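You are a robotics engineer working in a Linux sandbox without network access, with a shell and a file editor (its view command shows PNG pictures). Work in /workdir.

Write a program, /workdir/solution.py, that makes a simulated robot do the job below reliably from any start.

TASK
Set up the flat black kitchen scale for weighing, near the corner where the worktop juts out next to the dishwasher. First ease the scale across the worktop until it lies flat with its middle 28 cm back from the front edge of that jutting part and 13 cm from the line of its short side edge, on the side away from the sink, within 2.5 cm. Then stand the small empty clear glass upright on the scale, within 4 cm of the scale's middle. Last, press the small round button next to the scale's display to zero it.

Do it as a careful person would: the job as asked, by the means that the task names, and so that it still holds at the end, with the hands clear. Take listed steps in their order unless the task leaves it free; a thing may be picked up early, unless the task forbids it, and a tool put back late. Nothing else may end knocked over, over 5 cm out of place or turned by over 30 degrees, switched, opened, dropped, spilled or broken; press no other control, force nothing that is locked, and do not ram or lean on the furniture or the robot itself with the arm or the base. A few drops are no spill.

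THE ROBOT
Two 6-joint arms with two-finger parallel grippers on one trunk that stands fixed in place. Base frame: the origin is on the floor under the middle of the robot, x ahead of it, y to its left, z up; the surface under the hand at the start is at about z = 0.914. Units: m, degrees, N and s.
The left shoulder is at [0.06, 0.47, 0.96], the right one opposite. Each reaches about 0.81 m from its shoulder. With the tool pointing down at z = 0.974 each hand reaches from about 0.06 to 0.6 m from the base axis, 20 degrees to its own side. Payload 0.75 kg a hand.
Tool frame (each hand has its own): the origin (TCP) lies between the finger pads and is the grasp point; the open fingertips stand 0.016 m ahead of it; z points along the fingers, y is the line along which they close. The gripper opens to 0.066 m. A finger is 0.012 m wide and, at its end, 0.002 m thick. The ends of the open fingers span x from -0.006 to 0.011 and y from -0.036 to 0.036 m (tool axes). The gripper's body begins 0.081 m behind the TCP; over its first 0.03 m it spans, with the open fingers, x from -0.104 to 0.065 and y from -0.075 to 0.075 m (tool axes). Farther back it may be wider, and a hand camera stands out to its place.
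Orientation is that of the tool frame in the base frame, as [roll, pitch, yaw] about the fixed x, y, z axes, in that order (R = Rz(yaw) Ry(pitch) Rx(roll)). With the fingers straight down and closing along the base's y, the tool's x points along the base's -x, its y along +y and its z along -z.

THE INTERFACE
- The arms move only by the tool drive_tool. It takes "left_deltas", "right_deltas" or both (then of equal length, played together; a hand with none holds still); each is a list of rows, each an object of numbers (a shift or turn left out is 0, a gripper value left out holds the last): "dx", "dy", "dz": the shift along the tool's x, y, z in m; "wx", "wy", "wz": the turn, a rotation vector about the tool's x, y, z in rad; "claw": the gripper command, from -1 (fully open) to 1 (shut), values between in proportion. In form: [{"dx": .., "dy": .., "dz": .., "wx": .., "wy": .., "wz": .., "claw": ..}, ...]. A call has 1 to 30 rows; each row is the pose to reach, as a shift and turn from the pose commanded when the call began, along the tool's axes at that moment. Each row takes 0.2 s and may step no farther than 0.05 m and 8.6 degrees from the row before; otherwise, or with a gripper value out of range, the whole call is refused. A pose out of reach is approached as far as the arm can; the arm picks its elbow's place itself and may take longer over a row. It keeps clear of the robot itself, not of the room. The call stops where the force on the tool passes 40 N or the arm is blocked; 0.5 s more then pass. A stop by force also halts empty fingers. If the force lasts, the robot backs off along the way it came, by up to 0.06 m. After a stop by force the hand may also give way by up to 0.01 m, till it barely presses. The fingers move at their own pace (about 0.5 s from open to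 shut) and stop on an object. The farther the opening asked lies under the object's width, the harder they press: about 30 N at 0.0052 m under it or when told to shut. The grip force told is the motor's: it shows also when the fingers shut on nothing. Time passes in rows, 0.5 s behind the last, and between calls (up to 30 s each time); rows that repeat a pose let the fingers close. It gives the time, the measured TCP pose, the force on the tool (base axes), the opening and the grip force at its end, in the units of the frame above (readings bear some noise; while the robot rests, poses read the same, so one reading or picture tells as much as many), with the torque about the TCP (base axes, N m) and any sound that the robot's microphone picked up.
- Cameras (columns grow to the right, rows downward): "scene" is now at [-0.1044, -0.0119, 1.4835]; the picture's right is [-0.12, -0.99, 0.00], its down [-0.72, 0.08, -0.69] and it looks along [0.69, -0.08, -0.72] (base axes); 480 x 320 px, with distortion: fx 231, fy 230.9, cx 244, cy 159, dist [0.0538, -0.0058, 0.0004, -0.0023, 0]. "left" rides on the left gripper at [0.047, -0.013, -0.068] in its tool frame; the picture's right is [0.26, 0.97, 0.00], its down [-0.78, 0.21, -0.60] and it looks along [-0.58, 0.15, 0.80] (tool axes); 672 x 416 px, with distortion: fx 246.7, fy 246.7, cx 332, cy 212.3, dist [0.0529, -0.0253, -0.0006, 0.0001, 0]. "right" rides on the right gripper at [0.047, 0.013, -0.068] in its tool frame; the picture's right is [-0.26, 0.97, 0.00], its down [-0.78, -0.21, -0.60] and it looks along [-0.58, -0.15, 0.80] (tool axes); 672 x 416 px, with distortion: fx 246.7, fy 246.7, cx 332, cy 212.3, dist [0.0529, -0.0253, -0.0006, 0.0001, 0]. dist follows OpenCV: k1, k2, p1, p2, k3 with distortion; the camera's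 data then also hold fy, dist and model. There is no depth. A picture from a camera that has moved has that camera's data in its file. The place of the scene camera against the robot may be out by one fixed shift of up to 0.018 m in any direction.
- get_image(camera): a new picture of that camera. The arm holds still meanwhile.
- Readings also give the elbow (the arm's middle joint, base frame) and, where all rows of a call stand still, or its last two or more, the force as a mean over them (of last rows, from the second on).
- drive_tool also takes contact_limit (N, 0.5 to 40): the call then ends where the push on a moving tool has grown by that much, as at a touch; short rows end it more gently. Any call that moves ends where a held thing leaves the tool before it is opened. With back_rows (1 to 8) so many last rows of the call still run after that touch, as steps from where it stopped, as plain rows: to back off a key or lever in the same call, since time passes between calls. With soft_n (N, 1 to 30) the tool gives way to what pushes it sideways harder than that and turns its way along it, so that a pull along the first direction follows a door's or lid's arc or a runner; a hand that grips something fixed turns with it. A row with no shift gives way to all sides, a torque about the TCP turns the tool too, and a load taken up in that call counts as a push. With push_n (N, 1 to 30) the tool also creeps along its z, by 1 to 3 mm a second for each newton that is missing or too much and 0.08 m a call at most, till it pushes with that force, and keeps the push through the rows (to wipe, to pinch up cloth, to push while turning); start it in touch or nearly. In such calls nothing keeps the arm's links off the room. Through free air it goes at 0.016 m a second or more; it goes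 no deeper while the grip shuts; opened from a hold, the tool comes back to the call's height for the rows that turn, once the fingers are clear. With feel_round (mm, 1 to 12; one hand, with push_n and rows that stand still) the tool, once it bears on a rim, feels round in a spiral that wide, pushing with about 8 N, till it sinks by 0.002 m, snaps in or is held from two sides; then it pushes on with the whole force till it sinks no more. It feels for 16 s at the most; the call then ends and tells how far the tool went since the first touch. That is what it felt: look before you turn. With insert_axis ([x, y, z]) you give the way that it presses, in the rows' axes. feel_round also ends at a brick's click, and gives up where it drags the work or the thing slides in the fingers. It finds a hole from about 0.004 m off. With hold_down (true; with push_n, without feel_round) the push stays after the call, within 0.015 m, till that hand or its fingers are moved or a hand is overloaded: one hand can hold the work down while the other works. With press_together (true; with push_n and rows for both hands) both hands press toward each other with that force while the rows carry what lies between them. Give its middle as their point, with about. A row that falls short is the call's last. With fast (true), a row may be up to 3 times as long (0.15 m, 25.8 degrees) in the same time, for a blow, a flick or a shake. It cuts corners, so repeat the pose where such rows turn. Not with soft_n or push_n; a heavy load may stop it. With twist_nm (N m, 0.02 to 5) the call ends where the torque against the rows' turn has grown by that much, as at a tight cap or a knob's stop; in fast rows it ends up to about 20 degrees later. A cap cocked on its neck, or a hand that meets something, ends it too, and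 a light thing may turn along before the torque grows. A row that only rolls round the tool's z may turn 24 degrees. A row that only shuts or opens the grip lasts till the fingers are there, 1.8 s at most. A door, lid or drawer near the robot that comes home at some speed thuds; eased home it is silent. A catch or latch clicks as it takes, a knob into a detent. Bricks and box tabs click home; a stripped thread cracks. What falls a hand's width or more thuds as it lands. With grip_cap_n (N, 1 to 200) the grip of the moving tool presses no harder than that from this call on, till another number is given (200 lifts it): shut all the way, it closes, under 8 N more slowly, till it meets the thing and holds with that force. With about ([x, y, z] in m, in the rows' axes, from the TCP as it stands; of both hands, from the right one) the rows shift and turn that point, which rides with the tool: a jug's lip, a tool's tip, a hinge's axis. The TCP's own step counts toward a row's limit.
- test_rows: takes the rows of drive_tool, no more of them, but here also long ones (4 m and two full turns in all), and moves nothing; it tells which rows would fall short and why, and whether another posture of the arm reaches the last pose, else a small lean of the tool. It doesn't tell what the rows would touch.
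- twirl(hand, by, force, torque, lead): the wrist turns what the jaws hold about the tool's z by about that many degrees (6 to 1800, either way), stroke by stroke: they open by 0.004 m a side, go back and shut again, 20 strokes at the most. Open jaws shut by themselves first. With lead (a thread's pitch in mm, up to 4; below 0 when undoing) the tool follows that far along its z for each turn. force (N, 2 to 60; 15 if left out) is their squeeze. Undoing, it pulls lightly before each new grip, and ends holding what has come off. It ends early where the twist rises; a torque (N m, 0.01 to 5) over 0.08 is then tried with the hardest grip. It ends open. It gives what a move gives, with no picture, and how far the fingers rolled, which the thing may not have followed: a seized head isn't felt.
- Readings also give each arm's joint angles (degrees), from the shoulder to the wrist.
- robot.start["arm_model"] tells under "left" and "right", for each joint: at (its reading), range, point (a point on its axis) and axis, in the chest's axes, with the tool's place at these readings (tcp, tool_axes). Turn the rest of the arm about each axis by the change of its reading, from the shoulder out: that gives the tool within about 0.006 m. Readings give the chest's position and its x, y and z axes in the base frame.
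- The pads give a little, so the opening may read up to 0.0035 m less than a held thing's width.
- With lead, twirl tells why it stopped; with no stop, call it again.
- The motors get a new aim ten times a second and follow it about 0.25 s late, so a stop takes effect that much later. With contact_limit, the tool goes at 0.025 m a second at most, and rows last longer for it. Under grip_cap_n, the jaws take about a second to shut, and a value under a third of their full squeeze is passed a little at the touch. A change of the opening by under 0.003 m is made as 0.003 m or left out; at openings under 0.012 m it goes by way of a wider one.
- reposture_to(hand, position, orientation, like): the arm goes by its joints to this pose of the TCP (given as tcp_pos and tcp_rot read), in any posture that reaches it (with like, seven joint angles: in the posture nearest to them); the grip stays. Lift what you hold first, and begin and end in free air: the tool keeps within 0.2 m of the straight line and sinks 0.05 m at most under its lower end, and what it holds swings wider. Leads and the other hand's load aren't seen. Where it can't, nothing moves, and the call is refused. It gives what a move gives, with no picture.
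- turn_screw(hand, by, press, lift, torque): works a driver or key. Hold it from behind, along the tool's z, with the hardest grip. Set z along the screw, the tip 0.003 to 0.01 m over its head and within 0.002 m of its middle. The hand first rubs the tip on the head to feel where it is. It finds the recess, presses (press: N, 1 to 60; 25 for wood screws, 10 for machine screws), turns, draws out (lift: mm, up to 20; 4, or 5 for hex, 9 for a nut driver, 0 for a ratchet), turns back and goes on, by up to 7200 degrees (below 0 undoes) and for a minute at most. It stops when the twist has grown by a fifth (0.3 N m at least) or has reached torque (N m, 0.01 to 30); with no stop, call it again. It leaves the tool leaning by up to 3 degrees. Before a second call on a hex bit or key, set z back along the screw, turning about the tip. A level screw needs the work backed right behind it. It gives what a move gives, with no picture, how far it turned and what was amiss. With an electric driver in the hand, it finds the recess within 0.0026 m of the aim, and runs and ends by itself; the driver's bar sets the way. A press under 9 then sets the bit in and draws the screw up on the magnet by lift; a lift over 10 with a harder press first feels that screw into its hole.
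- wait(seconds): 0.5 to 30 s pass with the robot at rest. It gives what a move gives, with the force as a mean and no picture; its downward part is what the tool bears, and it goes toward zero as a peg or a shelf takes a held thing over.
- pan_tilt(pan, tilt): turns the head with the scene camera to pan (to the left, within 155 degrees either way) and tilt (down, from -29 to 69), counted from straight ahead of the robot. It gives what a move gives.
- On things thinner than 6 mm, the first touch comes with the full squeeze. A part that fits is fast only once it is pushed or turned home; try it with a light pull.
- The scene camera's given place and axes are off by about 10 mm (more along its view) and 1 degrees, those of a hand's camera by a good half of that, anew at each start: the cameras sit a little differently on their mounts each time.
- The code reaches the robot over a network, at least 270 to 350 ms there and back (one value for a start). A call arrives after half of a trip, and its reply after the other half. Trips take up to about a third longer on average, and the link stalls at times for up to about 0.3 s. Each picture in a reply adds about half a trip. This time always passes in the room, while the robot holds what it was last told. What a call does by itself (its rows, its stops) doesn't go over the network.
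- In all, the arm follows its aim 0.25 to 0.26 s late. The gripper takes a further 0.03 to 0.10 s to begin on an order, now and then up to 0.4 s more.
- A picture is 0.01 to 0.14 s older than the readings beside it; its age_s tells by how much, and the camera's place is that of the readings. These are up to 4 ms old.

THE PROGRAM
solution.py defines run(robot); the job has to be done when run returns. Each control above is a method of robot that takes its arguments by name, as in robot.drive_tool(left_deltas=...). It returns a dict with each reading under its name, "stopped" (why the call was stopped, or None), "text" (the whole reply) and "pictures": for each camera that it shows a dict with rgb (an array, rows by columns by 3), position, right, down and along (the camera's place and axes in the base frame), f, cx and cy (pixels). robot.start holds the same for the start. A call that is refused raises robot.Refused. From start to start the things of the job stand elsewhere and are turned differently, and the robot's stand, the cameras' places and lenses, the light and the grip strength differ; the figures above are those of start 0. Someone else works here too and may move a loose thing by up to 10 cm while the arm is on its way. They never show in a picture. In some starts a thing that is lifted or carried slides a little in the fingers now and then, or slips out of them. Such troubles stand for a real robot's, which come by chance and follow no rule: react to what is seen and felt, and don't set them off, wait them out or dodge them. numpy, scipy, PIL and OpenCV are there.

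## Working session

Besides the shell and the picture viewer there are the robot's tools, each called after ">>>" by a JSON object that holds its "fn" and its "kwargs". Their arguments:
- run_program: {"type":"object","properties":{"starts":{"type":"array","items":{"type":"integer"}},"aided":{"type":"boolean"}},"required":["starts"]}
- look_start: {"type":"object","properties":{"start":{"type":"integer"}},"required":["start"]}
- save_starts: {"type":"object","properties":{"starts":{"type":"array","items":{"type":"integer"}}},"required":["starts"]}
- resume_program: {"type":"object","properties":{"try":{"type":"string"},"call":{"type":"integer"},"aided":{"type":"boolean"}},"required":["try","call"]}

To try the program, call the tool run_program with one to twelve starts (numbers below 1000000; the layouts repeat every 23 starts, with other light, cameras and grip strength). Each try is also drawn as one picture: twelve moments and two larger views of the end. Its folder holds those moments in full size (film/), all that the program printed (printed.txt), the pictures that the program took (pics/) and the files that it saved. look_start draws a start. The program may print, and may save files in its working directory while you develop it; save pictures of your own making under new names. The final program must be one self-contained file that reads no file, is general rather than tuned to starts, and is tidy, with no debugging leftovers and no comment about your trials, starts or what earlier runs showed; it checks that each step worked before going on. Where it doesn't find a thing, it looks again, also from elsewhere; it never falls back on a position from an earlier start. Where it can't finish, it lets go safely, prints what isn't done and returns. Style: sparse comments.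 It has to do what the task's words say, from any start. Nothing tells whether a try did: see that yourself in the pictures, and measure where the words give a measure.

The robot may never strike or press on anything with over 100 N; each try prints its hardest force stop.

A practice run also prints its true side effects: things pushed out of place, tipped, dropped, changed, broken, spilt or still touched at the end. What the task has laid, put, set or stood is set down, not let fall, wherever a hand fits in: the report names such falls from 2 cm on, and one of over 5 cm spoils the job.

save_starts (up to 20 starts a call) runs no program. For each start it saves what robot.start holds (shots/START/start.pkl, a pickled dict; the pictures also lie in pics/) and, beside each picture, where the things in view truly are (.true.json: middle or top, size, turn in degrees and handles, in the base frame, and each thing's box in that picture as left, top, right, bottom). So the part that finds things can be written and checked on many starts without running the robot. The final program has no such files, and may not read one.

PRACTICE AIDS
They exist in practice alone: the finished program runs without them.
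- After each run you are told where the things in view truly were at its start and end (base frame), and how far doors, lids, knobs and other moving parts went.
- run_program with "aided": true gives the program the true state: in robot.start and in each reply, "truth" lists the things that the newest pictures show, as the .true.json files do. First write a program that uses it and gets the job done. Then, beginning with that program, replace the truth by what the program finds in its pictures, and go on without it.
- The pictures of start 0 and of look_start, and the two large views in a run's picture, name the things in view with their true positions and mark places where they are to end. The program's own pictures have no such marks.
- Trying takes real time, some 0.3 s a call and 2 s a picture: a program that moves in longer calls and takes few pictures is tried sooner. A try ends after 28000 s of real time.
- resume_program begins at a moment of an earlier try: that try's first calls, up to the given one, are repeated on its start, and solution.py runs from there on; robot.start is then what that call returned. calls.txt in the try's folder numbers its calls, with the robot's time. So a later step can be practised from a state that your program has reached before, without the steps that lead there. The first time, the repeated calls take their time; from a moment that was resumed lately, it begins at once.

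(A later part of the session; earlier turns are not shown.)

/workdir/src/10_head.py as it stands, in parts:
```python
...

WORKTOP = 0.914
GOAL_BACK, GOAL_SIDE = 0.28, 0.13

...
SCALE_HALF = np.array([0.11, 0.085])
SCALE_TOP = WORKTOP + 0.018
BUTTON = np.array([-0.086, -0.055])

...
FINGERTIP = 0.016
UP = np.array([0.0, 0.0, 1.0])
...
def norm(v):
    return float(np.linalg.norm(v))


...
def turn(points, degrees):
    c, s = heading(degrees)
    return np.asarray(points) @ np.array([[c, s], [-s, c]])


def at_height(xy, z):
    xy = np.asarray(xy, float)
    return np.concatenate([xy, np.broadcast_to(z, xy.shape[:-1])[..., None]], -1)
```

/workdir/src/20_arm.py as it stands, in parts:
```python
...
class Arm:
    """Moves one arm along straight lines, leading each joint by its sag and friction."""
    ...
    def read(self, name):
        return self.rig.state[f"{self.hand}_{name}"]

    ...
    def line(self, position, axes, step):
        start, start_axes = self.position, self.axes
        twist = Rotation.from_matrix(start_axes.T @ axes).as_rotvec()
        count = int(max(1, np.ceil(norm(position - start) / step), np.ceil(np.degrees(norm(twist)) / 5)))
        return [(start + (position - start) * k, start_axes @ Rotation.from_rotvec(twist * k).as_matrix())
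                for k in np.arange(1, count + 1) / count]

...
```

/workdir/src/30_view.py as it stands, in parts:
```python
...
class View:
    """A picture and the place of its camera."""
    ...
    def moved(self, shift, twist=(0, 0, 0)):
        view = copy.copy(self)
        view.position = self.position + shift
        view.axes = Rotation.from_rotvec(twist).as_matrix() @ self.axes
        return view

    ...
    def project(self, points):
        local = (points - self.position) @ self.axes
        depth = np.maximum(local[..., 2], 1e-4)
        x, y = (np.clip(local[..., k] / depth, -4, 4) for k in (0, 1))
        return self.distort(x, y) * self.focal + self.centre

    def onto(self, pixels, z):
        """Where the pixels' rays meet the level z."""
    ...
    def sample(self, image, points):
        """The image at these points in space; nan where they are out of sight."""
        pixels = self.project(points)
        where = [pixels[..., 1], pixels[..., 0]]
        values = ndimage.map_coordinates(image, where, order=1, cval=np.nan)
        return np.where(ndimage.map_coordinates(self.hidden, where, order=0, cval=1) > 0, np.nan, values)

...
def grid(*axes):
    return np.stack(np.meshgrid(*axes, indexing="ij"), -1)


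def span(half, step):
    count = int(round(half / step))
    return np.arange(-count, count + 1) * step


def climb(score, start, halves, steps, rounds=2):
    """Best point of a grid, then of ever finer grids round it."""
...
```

View /workdir/pics/v.png

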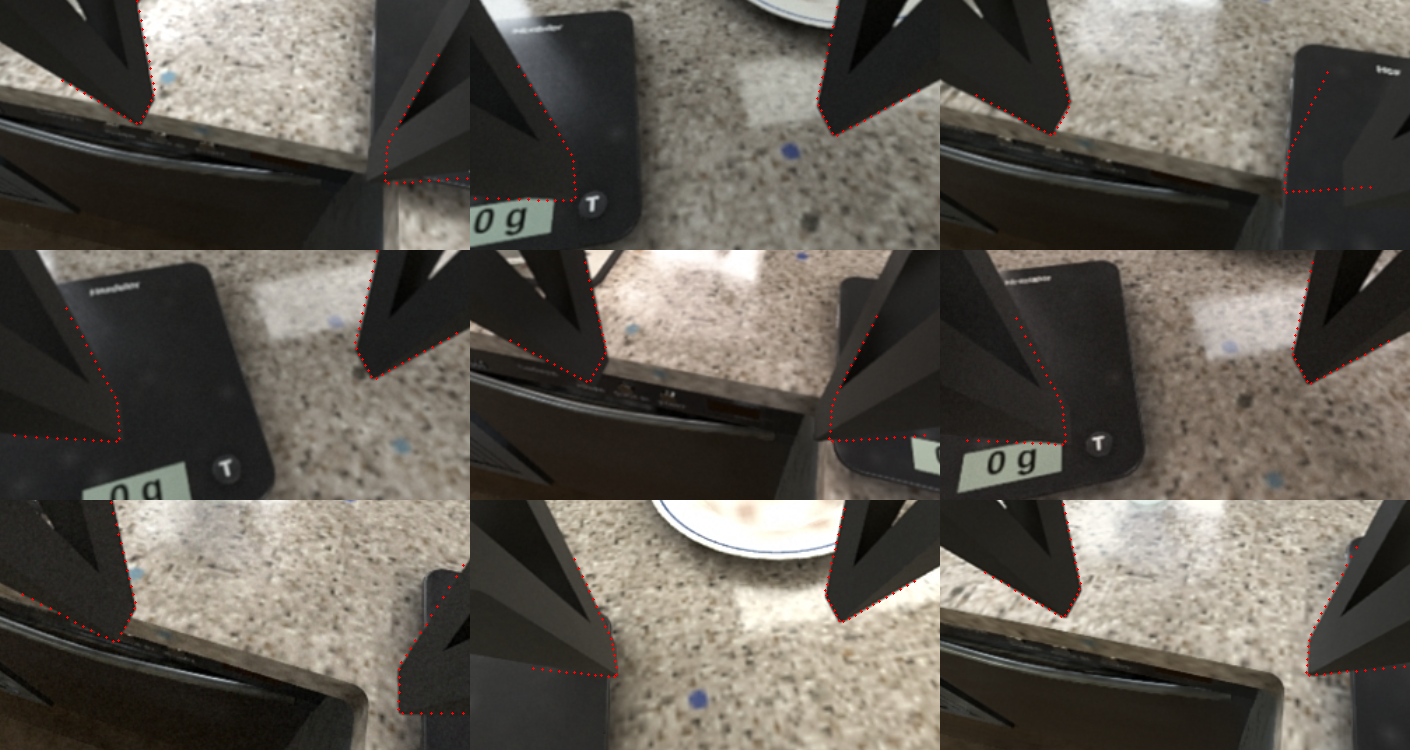

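```bash
cd /workdir; cat >> src/30_view.py <<'E'
def finger_outline():
    """Points on the open fingers' outline and its outward normals, in tool axes."""
    points, normals = [], []
    for side in (-1, 1):
        upper, lower = np.array([-0.001, side * 0.033, FINGERTIP]), np.array([0.011, side * 0.033, FINGERTIP])
        corners = np.array([upper + [-0.008, side * 0.0018, -0.028], upper, lower, lower + [0.002, side * 0.0145, -0.018]])
        for a, b, count in zip(corners, corners[1:], (12, 6, 12)):
            normal = np.cross(b - a, a - [0.047, 0.0, -0.068])
            normal *= np.sign(normal @ ((a + b) / 2 - corners.mean(0))) / norm(normal)
            points.append(a + (b - a) * (np.arange(count)[:, None] + 0.5) / count)
            normals.append(np.tile(normal, (count, 1)))
    return np.vstack(points), np.vstack(normals)


class HandCamera:
    """A hand's camera, placed on its mount by where it sees the open fingers."""

    def __init__(self, arm):
        self.arm, self.shift, self.fit = arm, np.zeros(3), 0.0

    def calibrate(self, view):
        points, normals = finger_outline()
        light = np.log(view.light(1.0) + 15)
        position, axes = self.arm.position, self.arm.axes

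        def contrast(shifts, gap):
            outside, inside = (view.sample(light, position + (points + k * normals - shifts[:, None]) @ axes.T)
                               for k in (gap, -gap))
            return np.nan_to_num(np.clip(outside - inside, -0.3, 0.9)).mean(1)

        shift, _ = climb(lambda s: contrast(s, 0.002), np.zeros(3), [0.018] * 3, [0.002] * 3, 0)
        shift, fit = climb(lambda s: contrast(s, 0.0007), shift, [0.0028] * 3, [0.0007] * 3, 1)
        if fit > self.fit:
            self.shift, self.fit = shift, fit

    def look(self):
        arm = self.arm
        view = View(arm.rig.picture(arm.hand))
        half = arm.read("gripper_width") / 2
        if half > 0.0322 and self.fit < 0.75:
            self.calibrate(view)
        view = view.moved(arm.axes @ self.shift)
        for side in (-1, 1):
            hull = np.array([[x, side * (half + y), z] for z, xs, ys in (
                (FINGERTIP + 0.001, (-0.003, 0.013), (-0.002, 0.004)),
                (-0.012, (-0.012, 0.017), (-0.002, 0.027)),
                (-0.045, (-0.03, 0.02), (-0.002, 0.045))) for x in xs for y in ys])
            pixels = view.project(arm.position + hull @ arm.axes.T)
            cv2.fillConvexPoly(view.hidden, cv2.convexHull(np.int32(pixels)), 1.0)
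        return view


E
cat > src/40_scale.py <<'E'
# ---------------------------------------------------------------- seeing the scale and the worktop

class Frame:
    """A place and a turn on the worktop."""

    def __init__(self, xy, yaw):
        self.xy, self.yaw = np.array(xy, float), float(yaw)

    def out(self, local):
        return self.xy + turn(local, self.yaw)

    def local(self, xy):
        return turn(np.asarray(xy) - self.xy, -self.yaw)


class Edge:
    """A straight level edge, given by its frame's axis across it; `rise` says which side is bright."""

    def __init__(self, axis, offset, stretch, z, rise, pieces=6):
        self.axis, self.offset, self.stretch, self.z, self.rise, self.pieces = axis, offset, stretch, z, rise, pieces

    def spots(self, along, across):
        pair = np.broadcast_arrays(self.offset + across, along)
        return np.stack(pair[::-1] if self.axis else pair, -1)

    def trace(self, view, light, frame, window):
        """Pixels of the sharpest step near the edge, one for each piece that shows one."""
        across = span(window + 0.002, 0.0005)
        along = np.linspace(*self.stretch, self.pieces * 8).reshape(self.pieces, 8)
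        values = view.sample(light, at_height(frame.out(self.spots(along[..., None], across)), self.z)).mean(1)
        steps = self.rise * (values[:, 4:] - values[:, :-4])
        found = []
        for piece, step, row in zip(along.mean(1), steps, values):
            if np.isnan(step).any():
                continue
            peak = int(np.argmax(step))
            bright, dark = (row[peak + 2:], row[:peak + 3])[::self.rise]
            if 0 < peak < len(step) - 1 and bright.max() > 1.3 * dark.min() + 4:
                near = slice(max(peak - 5, 0), peak + 6)
                weight = np.maximum(step[near] - 0.6 * step[peak], 0) + 1e-9
                found.append(self.spots(piece, np.average(across[2:-2][near], weights=weight)))
        return view.project(at_height(frame.out(np.reshape(found, (-1, 2))), self.z))

    def misfit(self, view, frame, pixels):
        """In pixels."""
        spots = frame.local(view.onto(pixels, self.z))
        nudged = at_height(frame.out(spots + 0.001 * np.eye(2)[self.axis]), self.z)
        return (spots[:, self.axis] - self.offset) * np.linalg.norm(view.project(nudged) - pixels, axis=1) / 0.001


def scale_edges(view, scale):
    eye, edges = scale.local(view.position[:2]), []
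    for axis in (0, 1):
        for side in (-1, 1):
            wall_in_view = side * eye[axis] > SCALE_HALF[axis]
            stretch = np.array([-1, 1]) * (SCALE_HALF[1 - axis] - 0.02)
            edges.append(Edge(axis, side * SCALE_HALF[axis], stretch, WORKTOP + 0.002 if wall_in_view else SCALE_TOP, side, 8))
            stretch = DISPLAY[1 - axis] + np.array([-1, 1]) * (DISPLAY_HALF[1 - axis] - 0.004)
            edges.append(Edge(axis, DISPLAY[axis] + side * DISPLAY_HALF[axis], stretch, SCALE_TOP, -side, 2 if axis else 4))
    return edges


def spot_scale(view, around, reach, yaws):
    """The best match for a black slab with a lit display."""
    step, pad = 0.004, 0.016
    light = np.log(view.light() + 20)
    spots = grid(span(SCALE_HALF[0] + pad, step), span(SCALE_HALF[1] + pad, step))
    pattern = (np.abs(spots) > SCALE_HALF).any(-1) + 1.5 * (np.abs(spots - DISPLAY) < DISPLAY_HALF).all(-1)
    pattern = cv2.GaussianBlur(pattern.astype(np.float32), (0, 0), 1.0)
    field = grid(span(reach + SCALE_HALF[0] + pad, step), span(reach + SCALE_HALF[1] + pad, step))
    best = (-1.0, None)
    for yaw in yaws:
        frame = Frame(around, yaw)
        flat = view.sample(light, at_height(frame.out(field), SCALE_TOP))
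        if np.isnan(flat).all():
            continue
        flat = np.nan_to_num(flat, nan=np.nanpercentile(flat, [15, 85]).mean()).astype(np.float32)
        match = cv2.matchTemplate(flat, pattern, cv2.TM_CCOEFF_NORMED)
        row, column = np.unravel_index(np.argmax(match), match.shape)
        if match[row, column] > best[0]:
            best = (float(match[row, column]), Frame(frame.out(field[row, column] - spots[0, 0]), yaw))
    return best[1] if best[0] > 0.45 else None


def fit_edges(view, frames, edges_of, doubt, windows):
    """Fits the frames, and the camera's height and lean, to the edges in the picture.

    Gives the corrected view, the frames and, for each frame, the share of its edges' pieces that fit.
    """
    light = view.light()
    x = np.concatenate([np.zeros(3)] + [[*f.xy, f.yaw] for f in frames])
    first = x.copy()
    slack = np.concatenate([doubt] + [[0.03, 0.03, 10.0]] * len(frames))

    def unpack(x):
        return (view.moved(x[0] * UP, np.radians([x[1], x[2], 0.0])),
                [Frame(part[:2], part[2]) for part in x[3:].reshape(-1, 3)])

    def misfits(x):
        seen, placed = unpack(x)
        return [edge.misfit(seen, placed[k], pixels) for k, edge, pixels in traced]

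    def residuals(x):
        scaled = np.concatenate(misfits(x)) / 0.5
        return np.concatenate([np.sign(scaled) * np.sqrt(np.log1p(scaled**2)), (x - first) / slack])

    for window in windows:
        seen, placed = unpack(x)
        traced = [(k, edge, edge.trace(seen, light, frame, window))
                  for k, frame in enumerate(placed) for edge in edges_of[k](seen, frame)]
        x = least_squares(residuals, x, x_scale=slack, max_nfev=30).x
    shares = [sum(np.sum(np.abs(m) < 1.5) for (j, _, _), m in zip(traced, misfits(x)) if j == k)
              / sum(edge.pieces for j, edge, _ in traced if j == k) for k in range(len(frames))]
    return (*unpack(x), shares)


def spot_front_edge(view, light, scale):
    """The top of the jutting part's front edge, as a frame on it, from the stretch beyond the scale."""
    across, along = np.arange(-0.46, -0.02, 0.002), np.arange(-0.42, -0.14, 0.004)
    best = (0.0, None)
    for yaw in span(16, 1):
        frame = Frame(scale.xy, yaw)
        values = np.median(np.nan_to_num(view.sample(light, at_height(frame.out(grid(across, along)), WORKTOP))), axis=1)
        eye = frame.local(view.position[:2])[0]
        underside = across + (eye - across) * SLAB / (view.position[2] - WORKTOP + SLAB)

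        def level(places):
            return np.interp(places, across, values)

        top, face, below = level(across + 0.005), level((across + underside) / 2), level(underside - 0.005)
        score = np.sqrt(np.maximum(top - face, 0) * np.maximum(face - below, 0)) * (level(across + 0.03) > 0.7 * top)
        if score.max() > best[0]:
            best = (score.max(), Frame(frame.out([across[np.argmax(score)], 0.0]), yaw))
    return best[1]


def spot_side_edge(view, light, front, scale):
    """The jutting part's corner, and whether the scale leaves the side edge in view."""
    across = np.arange(-0.1, 0.4, 0.002)
    spots = front.out(grid(np.arange(0.02, 0.105, 0.004), across))
    values = view.sample(light, at_height(spots, WORKTOP))
    covered = np.zeros(values.shape, bool)
    for z in (WORKTOP, SCALE_TOP):
        local = scale.local(view.onto(view.project(at_height(spots, WORKTOP)), z))
        covered |= (np.abs(local) < SCALE_HALF + 0.004).all(-1)
    level = np.nanmedian(view.sample(light, at_height(front.out(grid(np.arange(0.02, 0.1, 0.004), np.arange(-0.3, -0.14, 0.004))), WORKTOP)))
    steps = ndimage.uniform_filter1d(np.nan_to_num(values), 4, axis=1)
    inner, outer = np.roll(steps, 3, axis=1), np.roll(steps, -3, axis=1)
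    beyond = np.roll(ndimage.uniform_filter1d(np.nan_to_num(values), 20, axis=1), -13, axis=1)
    free = ndimage.maximum_filter1d(covered, 11, axis=1) == 0
    votes = (np.clip((inner - outer) / level, 0, 1) * (free & (inner > 0.5 * level) & (beyond < 0.5 * inner)))[:, 10:-25].sum(0)
    if votes.max() > 2.5:
        return Frame(front.out([0.0, across[10 + np.argmax(votes)]]), front.yaw), True
    return Frame(front.out([0.0, front.local(scale.xy)[1] + SCALE_HALF[1] + 0.005]), front.yaw), False


def survey(view):
    """From the scene camera: the corrected view, the scale, the corner and whether its side edge was seen."""
    scale = spot_scale(view, [0.45, -0.1], 0.3, np.arange(-180, 180, 6))
    if scale is None:
        return None
    light = view.light()
    front = spot_front_edge(view, light, scale)
    if front is None:
        return None
    corner, side_seen = spot_side_edge(view, light, front, scale)

    def worktop_edges(seen, frame):
        clear = min(frame.local(scale.xy)[1] - 0.13, -0.03) if frame.local(scale.xy)[0] < 0.17 else -0.03
        edges = [Edge(0, 0.0, (-0.5, clear), WORKTOP, 1, 14), Edge(0, 0.0, (-0.5, clear), WORKTOP - SLAB, 1, 14)]
        if side_seen:
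            edges.append(Edge(1, 0.0, (0.02, 0.105), WORKTOP, -1, 6))
        return edges

    view, (scale, corner), shares = fit_edges(view, [scale, corner], [scale_edges, worktop_edges],
                                              [0.015, 1.2, 1.2], (0.008, 0.006, 0.005))
    return (view, scale, corner, side_seen) if shares[0] > 0.45 and shares[1] > 0.5 else None


def close_up(view, expected):
    """From a hand's camera: the corrected view and the scale."""
    scale = spot_scale(view, expected.xy, 0.14, expected.yaw + span(30, 3))
    if scale is None:
        return None
    view, (scale,), (share,) = fit_edges(view, [scale], [scale_edges], [0.007, 4.0, 4.0], (0.014, 0.008, 0.004, 0.003))
    return (view, scale) if share > 0.35 else None


E
python3 - <<'E'
s=open('/workdir/src/10_head.py').read()
s=s.replace("BUTTON = ","DISPLAY, DISPLAY_HALF = np.array([-0.084, 0.0]), np.array([0.014, 0.032])\nBUTTON = ").replace("WORKTOP = 0.914\n","WORKTOP, SLAB = 0.914, 0.03\n")
open('/workdir/src/10_head.py','w').write(s)
E
cat > dev/lib.py <<'E'
import pickle,sys,json,glob,time
exec(''.join(open(f).read() for f in sorted(glob.glob('/workdir/src/*.py'))))
np.set_printoptions(precision=4,suppress=True,linewidth=170)
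def truth(s):
    T={}
    for c in ['scene','left','right']:
        for t in json.load(open(f'/workdir/shots/{s}/pics/000_{c}.true.json'))['things']: T[t['name']]=t
    return T
class FakeRig:
    def __init__(s,e): s.state=e['read']; s.e=e
    def picture(s,c): return s.e['pic']
def handview(e,cam=None):
    a=Arm(FakeRig(e),e['cam']); c=HandCamera(a)
    if cam: c.shift,c.fit=cam.shift,cam.fit
    return c.look(),c,a
def flat(view,frame,hx,hy,step,z):
    uv=view.project(at_height(frame.out(grid(-span(hx,step),-span(hy,step))),z)).astype(np.float32)
    im=view.rgb.copy(); im[...,0]+=view.hidden*50
    return cv2.remap(np.clip(im,0,255).astype(np.uint8),uv[...,0],uv[...,1],cv2.INTER_CUBIC)
E
cat > dev/t1.py <<'E'
exec(open('dev/lib.py').read())
L=pickle.load(open('runs/008_start0/log.pkl','rb'))
v,c,a=handview(L[1]); print(c.shift,c.fit)
v,c,a=handview(L[3],c); print(c.shift,c.fit)
sc=spot_scale(v,[.44,-.05],.14,span(30,3)); print(sc.xy,sc.yaw)
v2,(s2,),sh=fit_edges(v,[sc],[lambda v,f:scale_edges(v,f)[::2]],[0.007,4,4],(0.014,0.008,0.004,0.003)); print(s2.xy,s2.yaw,sh,v2.position-v.position,Rotation.from_matrix(v2.axes@v.axes.T).as_rotvec(degrees=True))
im=flat(v2,s2,.13,.11,.0004,SCALE_TOP)
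l=v2.light()
for e in scale_edges(v2,s2)[1::2]:
    print(e.axis,e.offset,s2.local(v2.onto(e.trace(v2,l,s2,.008),e.z))[:,e.axis])
cv2.rectangle(im,(275-212,325-275),(275+212,325+275),(255,0,0),1); cv2.circle(im,(275+137,325+215),22,(255,0,0),1)
im2=v.rgb.copy(); im2[...,0]+=v.hidden*60; im2=cv2.resize(np.clip(im2,0,255).astype(np.uint8)[::-1,::-1],(840,520))
cv2.imwrite('pics/v.png',np.hstack([im,cv2.copyMakeBorder(im2,0,im.shape[0]-520,0,0,0)])[:,:,::-1])
E
python3 dev/t1.py
```

```text
[-0.0007 -0.004   0.0056] 0.7801144123077393
[-0.0007 -0.004   0.0056] 0.7801144123077393
[ 0.4358 -0.0538] -3.0
[ 0.4437 -0.0573] -4.097524182413777 [np.float64(0.75)] [0.     0.     0.0034] [-1.0346 -0.5552  0.    ]
0 -0.098 [-0.0985 -0.0985 -0.0984 -0.0984]
0 -0.07 [-0.0737 -0.0737 -0.0736 -0.0737]
1 -0.032 [-0.0304 -0.0305]
1 0.032 [0.0308 0.0309]
```

View /workdir/pics/v.png

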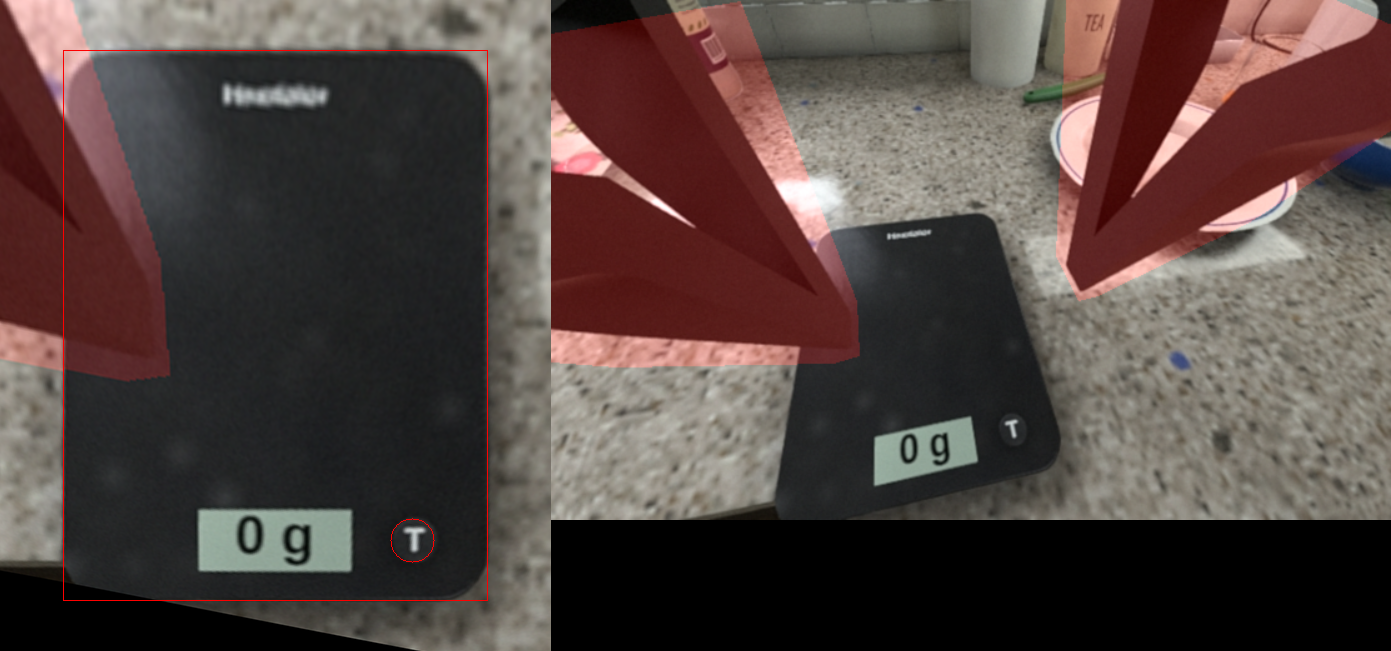

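```bash
cd /workdir; sed -i 's/np.array(\[-0.084, 0.0\]), np.array(\[0.014, 0.032\])/np.array([-0.086, 0.0]), np.array([0.0124, 0.0306])/' src/10_head.py
cat > dev/t2.py <<'E'
exec(open('dev/lib.py').read())
tiles=[]
for s in range(23):
    d=pickle.load(open(f'shots/{s}/start.pkl','rb')); T=truth(s); v=View(d['pictures']['scene'])
    t0=time.time(); r=survey(v)
    if r is None: print(s,'none'); continue
    v2,sc,co,seen=r
    c=np.array(T['near end of the bench']['top'][:2])+[-.435,.055]; st=np.array(T['kitchen scale']['centre'][:2])
    print(s,seen,'rel err mm',((co.local(sc.xy)-(st-c))*1000).round(1),'abs',((sc.xy-st)*1000).round(),'yaw %.1f %.1f'%(sc.yaw,co.yaw),'dz %.0f'%((v2.position-v.position)[2]*1000),Rotation.from_matrix(v2.axes@v.axes.T).as_rotvec(degrees=True).round(1)[:2],'%.1fs'%(time.time()-t0))
E
python3 dev/t2.py
```

```text
0 True rel err mm [ 5.  -0.7] abs [ 6. 12.] yaw 1.2 1.1 dz -31 [0.3 0.6] 2.0s
1 True rel err mm [ 7.5 -1.6] abs [23. -1.] yaw 0.3 0.1 dz -14 [ 0.8 -1.4] 2.1s
2 none
3 True rel err mm [ 7.4 -3.2] abs [ 12. -10.] yaw -0.4 0.1 dz -15 [ 1.  -0.5] 1.6s
4 True rel err mm [ 2.6 -1.8] abs [ 7. 11.] yaw 0.2 0.5 dz -7 [ 0.3 -0.8] 1.5s
5 none
6 True rel err mm [ 2.9 -1.9] abs [-11. -18.] yaw -1.3 -1.1 dz -23 [ 0.6 -0.6] 1.1s
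7 True rel err mm [ 2.  -0.7] abs [15. 21.] yaw 0.4 0.3 dz -7 [-0.3  0.2] 1.2s
8 True rel err mm [ 2.2 -0.4] abs [14. 17.] yaw 0.5 0.3 dz 8 [ 0.1 -0.6] 1.2s
9 none
10 True rel err mm [ 3.1 -1.9] abs [5. 7.] yaw -0.2 -0.3 dz -13 [-0.2 -1. ] 2.2s
11 none
12 none
13 True rel err mm [ 3.9 -0.8] abs [ 6. 11.] yaw -0.2 -0.4 dz -6 [0.  0.2] 1.1s
14 none
15 True rel err mm [ 2.6 -2.5] abs [ 9. -1.] yaw 0.8 1.4 dz -6 [ 0.7 -0.5] 2.4s
16 none
17 False rel err mm [ 3.5 -9.3] abs [7. 6.] yaw -0.0 -0.4 dz -12 [-0.4 -0.9] 1.9s
18 False rel err mm [  4.1 -11.5] abs [16.  3.] yaw 0.6 0.5 dz -10 [ 0.3 -0.2] 1.2s
19 True rel err mm [ 2.5 -1.4] abs [-5.  0.] yaw -0.1 0.0 dz -23 [ 0.7 -0.6] 1.5s
20 none
21 none
22 True rel err mm [-28.8   2.4] abs [-5. -8.] yaw 0.1 -4.8 dz -9 [-0.1  0.9] 1.5s
```

```bash
cd /workdir; cat > dev/t3.py <<'E'
exec(open('dev/lib.py').read())
import matplotlib; matplotlib.use('Agg'); import matplotlib.pyplot as plt
fig,ax=plt.subplots(3,4,figsize=(14,7)); ax=ax.ravel()
for i,s in enumerate((0,2,5,9,11,12,14,16,20,21,22,1)):
    d=pickle.load(open(f'shots/{s}/start.pkl','rb')); T=truth(s); v=View(d['pictures']['scene'])
    c=np.array(T['near end of the bench']['top'][:2])+[-.435,.055]; st=np.array(T['kitchen scale']['centre'][:2])
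    sc=spot_scale(v,[.45,-.1],.3,np.arange(-180,180,6)); l=v.light()
    f=spot_front_edge(v,l,sc); print(s,sc.xy-st,sc.yaw,f.xy[0]-c[0],f.yaw)
    _,(s2,),_=fit_edges(v,[sc],[scale_edges],[.015,1.2,1.2],(.008,.006))
    fr=Frame(c+(sc.xy-st),s2.yaw); a=np.arange(-.08,.06,.001)
    ax[i].plot(a,np.nanmedian(v.sample(l,at_height(fr.out(grid(a,np.arange(-.45,-.3,.003))),WORKTOP)),1)); ax[i].set_title(s); ax[i].axvline(f.xy[0]-fr.xy[0],c='r')
plt.tight_layout(); plt.savefig('pics/v.png',dpi=80)
E
python3 dev/t3.py
```

```text
Traceback (most recent call last):
  File "/workdir/dev/t3.py", line 2, in <module>
    import matplotlib; matplotlib.use('Agg'); import matplotlib.pyplot as plt
    ^^^^^^^^^^^^^^^^^
ModuleNotFoundError: No module named 'matplotlib'
```

View /workdir/pics/v.png

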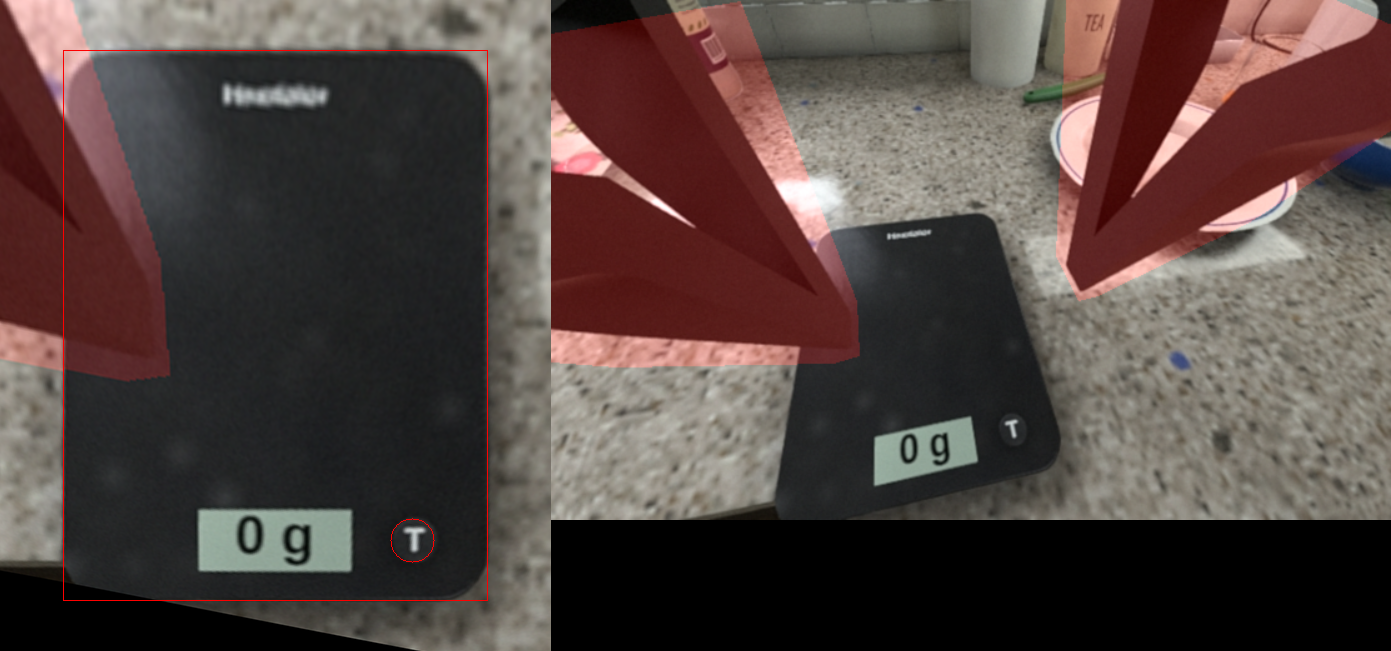

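```bash
cd /workdir; cat > dev/t3.py <<'E'
exec(open('dev/lib.py').read())
tiles=[]
for i,s in enumerate((0,2,5,9,11,12,14,16,20,21,22,1)):
    d=pickle.load(open(f'shots/{s}/start.pkl','rb')); T=truth(s); v=View(d['pictures']['scene'])
    c=np.array(T['near end of the bench']['top'][:2])+[-.435,.055]; st=np.array(T['kitchen scale']['centre'][:2])
    sc=spot_scale(v,[.45,-.1],.3,np.arange(-180,180,6)); l=v.light()
    f=spot_front_edge(v,l,sc); print(s,sc.xy-st,sc.yaw,round(f.xy[0]-c[0],3),f.yaw)
    _,(s2,),_=fit_edges(v,[sc],[scale_edges],[.015,1.2,1.2],(.008,.006))
    fr=Frame(c+(sc.xy-st),s2.yaw); a=np.arange(-.08,.06,.0005)
    p=np.nan_to_num(np.nanmedian(v.sample(l,at_height(fr.out(grid(a,np.arange(-.45,-.3,.003))),WORKTOP)),1))
    im=np.full((220,280,3),255,np.uint8); cv2.polylines(im,[np.int32(np.c_[np.arange(280),219-p[:280]])],False,(0,0,0))
    for k in range(0,280,20): cv2.line(im,(k,212),(k,219),(0,0,0))
    k=int((f.xy[0]-fr.xy[0]+.08)/.0005); cv2.line(im,(k,0),(k,219),(0,0,255)); cv2.putText(im,str(s),(3,15),0,.5,(0,0,0)); tiles.append(im)
cv2.imwrite('pics/v.png',np.vstack([np.hstack(tiles[i:i+4]) for i in (0,4,8)]))
E
python3 dev/t3.py
```

```text
0 [0.043 0.006] 0.0 0.034 0.0
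2 [ 0.031 -0.011] 0.0 0.102 2.0
5 [0.011 0.003] 0.0 0.059 -8.0
9 [-0.134  0.289] -90.0 -0.282 -1.0
11 [ 0.026 -0.006] 0.0 0.029 14.0
12 [ 0.003 -0.002] 0.0 0.03 12.0
14 [-0.125  0.292] 0.0 -0.326 -6.0
16 [0.059  0.0199] -162.0 0.01 6.0
20 [-0.141  0.287] 0.0 -0.04 6.0
21 [-0.01  0.02] 0.0 0.096 0.0
22 [ 0.013 -0.008] 0.0 0.044 -5.0
1 [ 0.01 -0.01] 0.0 0.004 1.0/workdir/dev/t3.py:10: RuntimeWarning: All-NaN slice encountered
  p=np.nan_to_num(np.nanmedian(v.sample(l,at_height(fr.out(grid(a,np.arange(-.45,-.3,.003))),WORKTOP)),1))
```

View /workdir/pics/v.png

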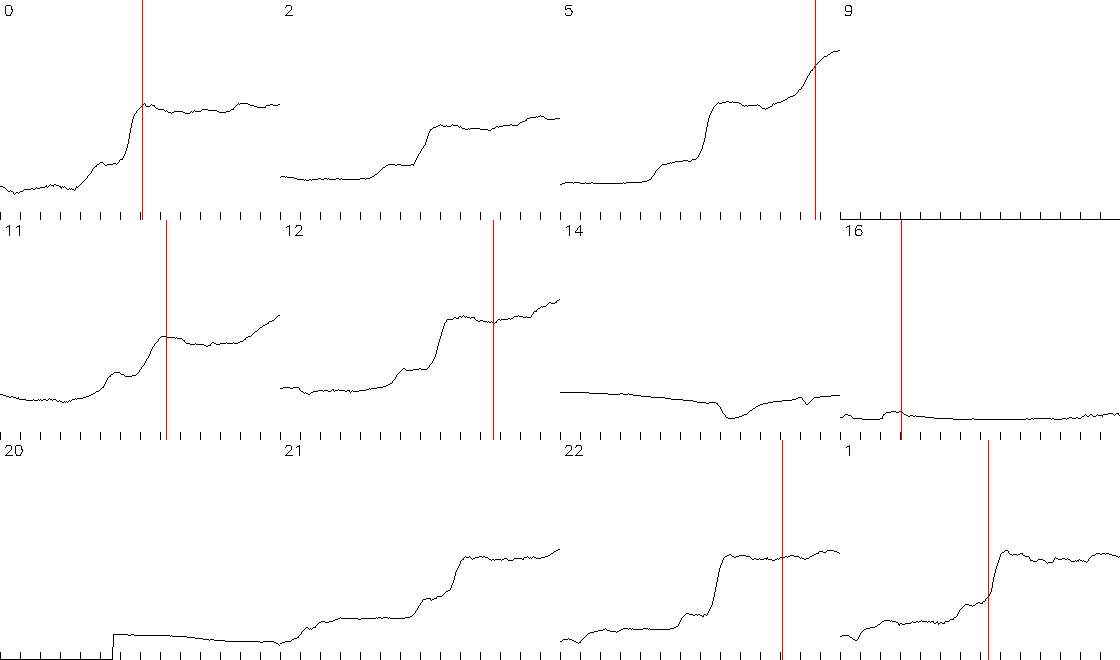

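```bash
cd /workdir; python3 - <<'E'
s=open('src/40_scale.py').read()
a=s.index('def spot_scale'); b=s.index('def fit_edges')
s=s[:a]+'''def spot_scale(view, around, reach, yaws):
    """The best match for a black slab with a lit display."""
    step, pad = 0.004, 0.016
    light = view.light()
    spots = grid(span(SCALE_HALF[0] + pad, step), span(SCALE_HALF[1] + pad, step))
    lit = (np.abs(spots - DISPLAY) < DISPLAY_HALF).all(-1)
    bezel = (np.abs(spots - DISPLAY) < DISPLAY_HALF + 0.011).all(-1) & ~(np.abs(spots - DISPLAY) < DISPLAY_HALF + 0.004).all(-1)
    slab = cv2.GaussianBlur(np.float32(lit | (np.abs(spots) > SCALE_HALF).any(-1)), (0, 0), 1.0)
    display = np.float32(lit / lit.sum() - bezel / bezel.sum())
    field = grid(span(reach + SCALE_HALF[0] + pad, step), span(reach + SCALE_HALF[1] + pad, step))
    level = np.nanpercentile(view.sample(light, at_height(around + field, SCALE_TOP)), 80)
    best = (0.0, None)
    for yaw in yaws:
        frame = Frame(around, yaw)
        flat = view.sample(light, at_height(frame.out(field), SCALE_TOP)) / level
        flat = np.float32(np.nan_to_num((np.clip(flat, 0.3, 0.8) - 0.3) / 0.5, nan=0.4))
        match = cv2.matchTemplate(flat, slab, cv2.TM_CCOEFF_NORMED)
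        match += 0.6 * ndimage.maximum_filter(cv2.matchTemplate(flat, display, cv2.TM_CCORR), 3)
        row, column = np.unravel_index(np.argmax(match), match.shape)
        if match[row, column] > best[0]:
            best = (float(match[row, column]), Frame(frame.out(field[row, column] - spots[0, 0]), yaw))
    return best[1] if best[0] > 0.6 else None


'''+s[b:]
a=s.index('        eye = frame.local(view.position[:2])[0]'); b=s.index('        if score.max() > best[0]:')
s=s[:a]+'''        top, face, behind, below = (np.interp(across + d, across, values) for d in (0.004, -0.004, 0.03, -0.04))
        score = (top - face) * (top > 0.7 * behind) * (behind > 0.7 * top) * (below < 0.6 * top)
'''+s[b:]
s=s.replace("spot_scale(view, [0.45, -0.1], 0.3,","spot_scale(view, np.array([0.45, -0.1]), 0.3,")
open('src/40_scale.py','w').write(s)
E
sed -i 's/WORKTOP, SLAB = 0.914, 0.03$/WORKTOP, SLAB = 0.914, 0.038/' src/10_head.py; python3 dev/t2.py
```

```text
0 True rel err mm [ 2.5 -1.3] abs [1. 8.] yaw 1.3 1.1 dz -18 [-0.   1.6] 2.0s
1 False rel err mm [ 1.7 -7. ] abs [ 5. -5.] yaw 0.6 0.1 dz 5 [0.4 0.6] 2.1s
2 none
3 none
4 True rel err mm [ 0.8 -2.6] abs [1. 8.] yaw 0.4 0.5 dz 4 [0.1 0.1] 1.5s
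5 False rel err mm [ 1.2 -2.9] abs [3. 1.] yaw 0.8 0.1 dz -1 [-0.3  0.5] 1.3s
6 none
7 True rel err mm [-0.3 -1.2] abs [ 9. 18.] yaw 0.5 0.2 dz 2 [-0.6  1. ] 1.1s
8 True rel err mm [ 0.3 -1.5] abs [ 8. 12.] yaw 0.7 0.4 dz 22 [-0.3  0.4] 1.1s
9 none
10 none
11 True rel err mm [ 0.5 -1.7] abs [ 2. -2.] yaw -0.2 -0.8 dz -3 [0.1 1.3] 1.0s
12 True rel err mm [ 0.4 -1.9] abs [0. 3.] yaw 0.6 0.4 dz 1 [0.5 0.3] 1.1s
13 True rel err mm [ 1.7 -1.6] abs [2. 8.] yaw 0.0 -0.4 dz 8 [-0.2  1.2] 1.1s
14 none
15 none
16 False rel err mm [-0.6 -6.5] abs [14. 12.] yaw 1.9 2.3 dz 13 [-0.2  1. ] 1.1s
17 none
18 none
19 True rel err mm [ 0.8 -2.4] abs [-8. -2.] yaw 0.1 0.1 dz -11 [0.5 0.3] 1.1s
20 True rel err mm [ 2.5 -7.6] abs [-9. -6.] yaw 0.2 0.3 dz 12 [0.  1.4] 1.2s
21 none
22 True rel err mm [ 1.1 -2.8] abs [-8. -8.] yaw 0.3 0.4 dz -3 [0.  1.4] 1.0s
```

```bash
cd /workdir; cat > dev/t4.py <<'E'
exec(open('dev/lib.py').read())
for s in (0,2,3,6,9,10,14,15,17,18,21):
    d=pickle.load(open(f'shots/{s}/start.pkl','rb')); T=truth(s); v=View(d['pictures']['scene'])
    c=np.array(T['near end of the bench']['top'][:2])+[-.435,.055]; st=np.array(T['kitchen scale']['centre'][:2])
    sc=spot_scale(v,np.array([.45,-.1]),.3,np.arange(-180,180,6)); l=v.light()
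    if sc is None: print(s,'noscale'); continue
    f=spot_front_edge(v,l,sc); print(s,sc.xy-st,sc.yaw,round(f.xy[0]-c[0],3),f.yaw,end=' ')
    _,(s2,),sh=fit_edges(v,[sc],[scale_edges],[.015,1.2,1.2],(.008,.006,.005)); print(sh)
E
python3 dev/t4.py
```

```text
0 [0.047 0.006] 0.0 0.026 2.0 [np.float64(0.9090909090909091)]
2 [ 0.031 -0.011] 0.0 -0.182 -10.0 [np.float64(0.8863636363636364)]
3 [ 0.0123 -0.0119] 6.0 -0.205 -16.0 [np.float64(0.8636363636363636)]
6 [-0.002 -0.024] 0.0 -0.314 -11.0 [np.float64(0.8409090909090909)]
9 [-0.002  0.001] 0.0 -0.265 -7.0 [np.float64(0.8181818181818182)]
10 [-0.006  0.007] 0.0 -0.068 13.0 [np.float64(0.75)]
14 [ 0.011 -0.   ] 0.0 -0.32 -12.0 [np.float64(0.8863636363636364)]
15 [ 0.0071 -0.0019] 6.0 -0.327 -8.0 [np.float64(0.7045454545454546)]
17 [0.001 0.01 ] 0.0 -0.236 -16.0 [np.float64(0.8409090909090909)]
18 [ 0.017 -0.003] 0.0 -0.221 -8.0 [np.float64(0.9090909090909091)]
21 [-0.01  0.02] 0.0 -0.219 -15.0 [np.float64(0.8181818181818182)]
```

```bash
cd /workdir; python3 - <<'E'
s=open('src/40_scale.py').read()
s=s.replace('''        values = np.median(np.nan_to_num(view.sample(light, at_height(frame.out(grid(across, along)), WORKTOP))), axis=1)
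''','''        values = view.sample(light, at_height(frame.out(grid(across, along)), WORKTOP)).mean(1)
''').replace("score = (top - face) * (top","score = np.nan_to_num(top - face) * (top")
open('src/40_scale.py','w').write(s)
E
python3 dev/t2.py
```

```text
0 True rel err mm [ 2.5 -1.3] abs [1. 8.] yaw 1.3 1.1 dz -18 [-0.   1.6] 1.2s
1 False rel err mm [ 1.7 -7. ] abs [ 5. -5.] yaw 0.6 0.1 dz 5 [0.4 0.6] 1.3s
2 True rel err mm [ 1.8 -3.1] abs [ 8. -4.] yaw -1.1 -1.7 dz -1 [0.2 1.3] 1.2s
3 True rel err mm [ 2.1 -3.5] abs [ -5. -14.] yaw 0.3 0.3 dz -1 [0.5 1.2] 1.6s
4 True rel err mm [ 1.  -2.6] abs [0. 8.] yaw 0.4 0.5 dz 4 [0.  0.2] 1.2s
5 False rel err mm [ 1.2 -2.9] abs [3. 1.] yaw 0.8 0.1 dz -1 [-0.3  0.5] 1.7s
6 True rel err mm [-0.  -2.3] abs [-15. -21.] yaw -1.0 -1.3 dz -15 [0.4 0.1] 1.7s
7 True rel err mm [-0.3 -1.2] abs [ 9. 18.] yaw 0.5 0.2 dz 2 [-0.6  1. ] 0.9s
8 none
9 True rel err mm [ 1.4 -5.2] abs [ 3. -8.] yaw -0.0 -0.0 dz 11 [-0.1  0.5] 1.0s
10 False rel err mm [  0.4 -10.8] abs [1. 4.] yaw 0.3 -0.5 dz 3 [-0.5  0.1] 0.9s
11 True rel err mm [ 0.5 -1.7] abs [ 2. -2.] yaw -0.2 -0.8 dz -3 [0.1 1.3] 1.0s
12 True rel err mm [ 0.5 -1.9] abs [0. 3.] yaw 0.6 0.4 dz 1 [0.5 0.3] 1.0s
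13 True rel err mm [ 1.7 -1.6] abs [2. 8.] yaw 0.0 -0.4 dz 8 [-0.2  1.2] 1.0s
14 True rel err mm [-0.  -4.4] abs [9. 2.] yaw -0.2 -0.6 dz 4 [0.4 0.5] 1.4s
15 True rel err mm [ 0.5 -3.4] abs [ 5. -4.] yaw 1.2 1.3 dz 3 [0.4 0.3] 0.9s
16 False rel err mm [-0.7 -7.5] abs [14. 13.] yaw 1.9 2.2 dz 12 [-0.1  1. ] 1.0s
17 False rel err mm [  1.5 -13.9] abs [0. 3.] yaw 0.2 -0.4 dz -0 [-0.6  0.1] 1.3s
18 False rel err mm [  1.3 -16.7] abs [8. 0.] yaw 0.9 0.5 dz 5 [0.1 1.1] 1.2s
19 True rel err mm [ 0.8 -2.4] abs [-8. -2.] yaw 0.1 0.1 dz -11 [0.5 0.3] 1.1s
20 True rel err mm [ 2.5 -7.6] abs [-9. -6.] yaw 0.2 0.3 dz 12 [0.  1.4] 1.3s
21 none
22 True rel err mm [ 1.1 -2.8] abs [-8. -8.] yaw 0.3 0.4 dz -3 [0.  1.4] 0.9s
```

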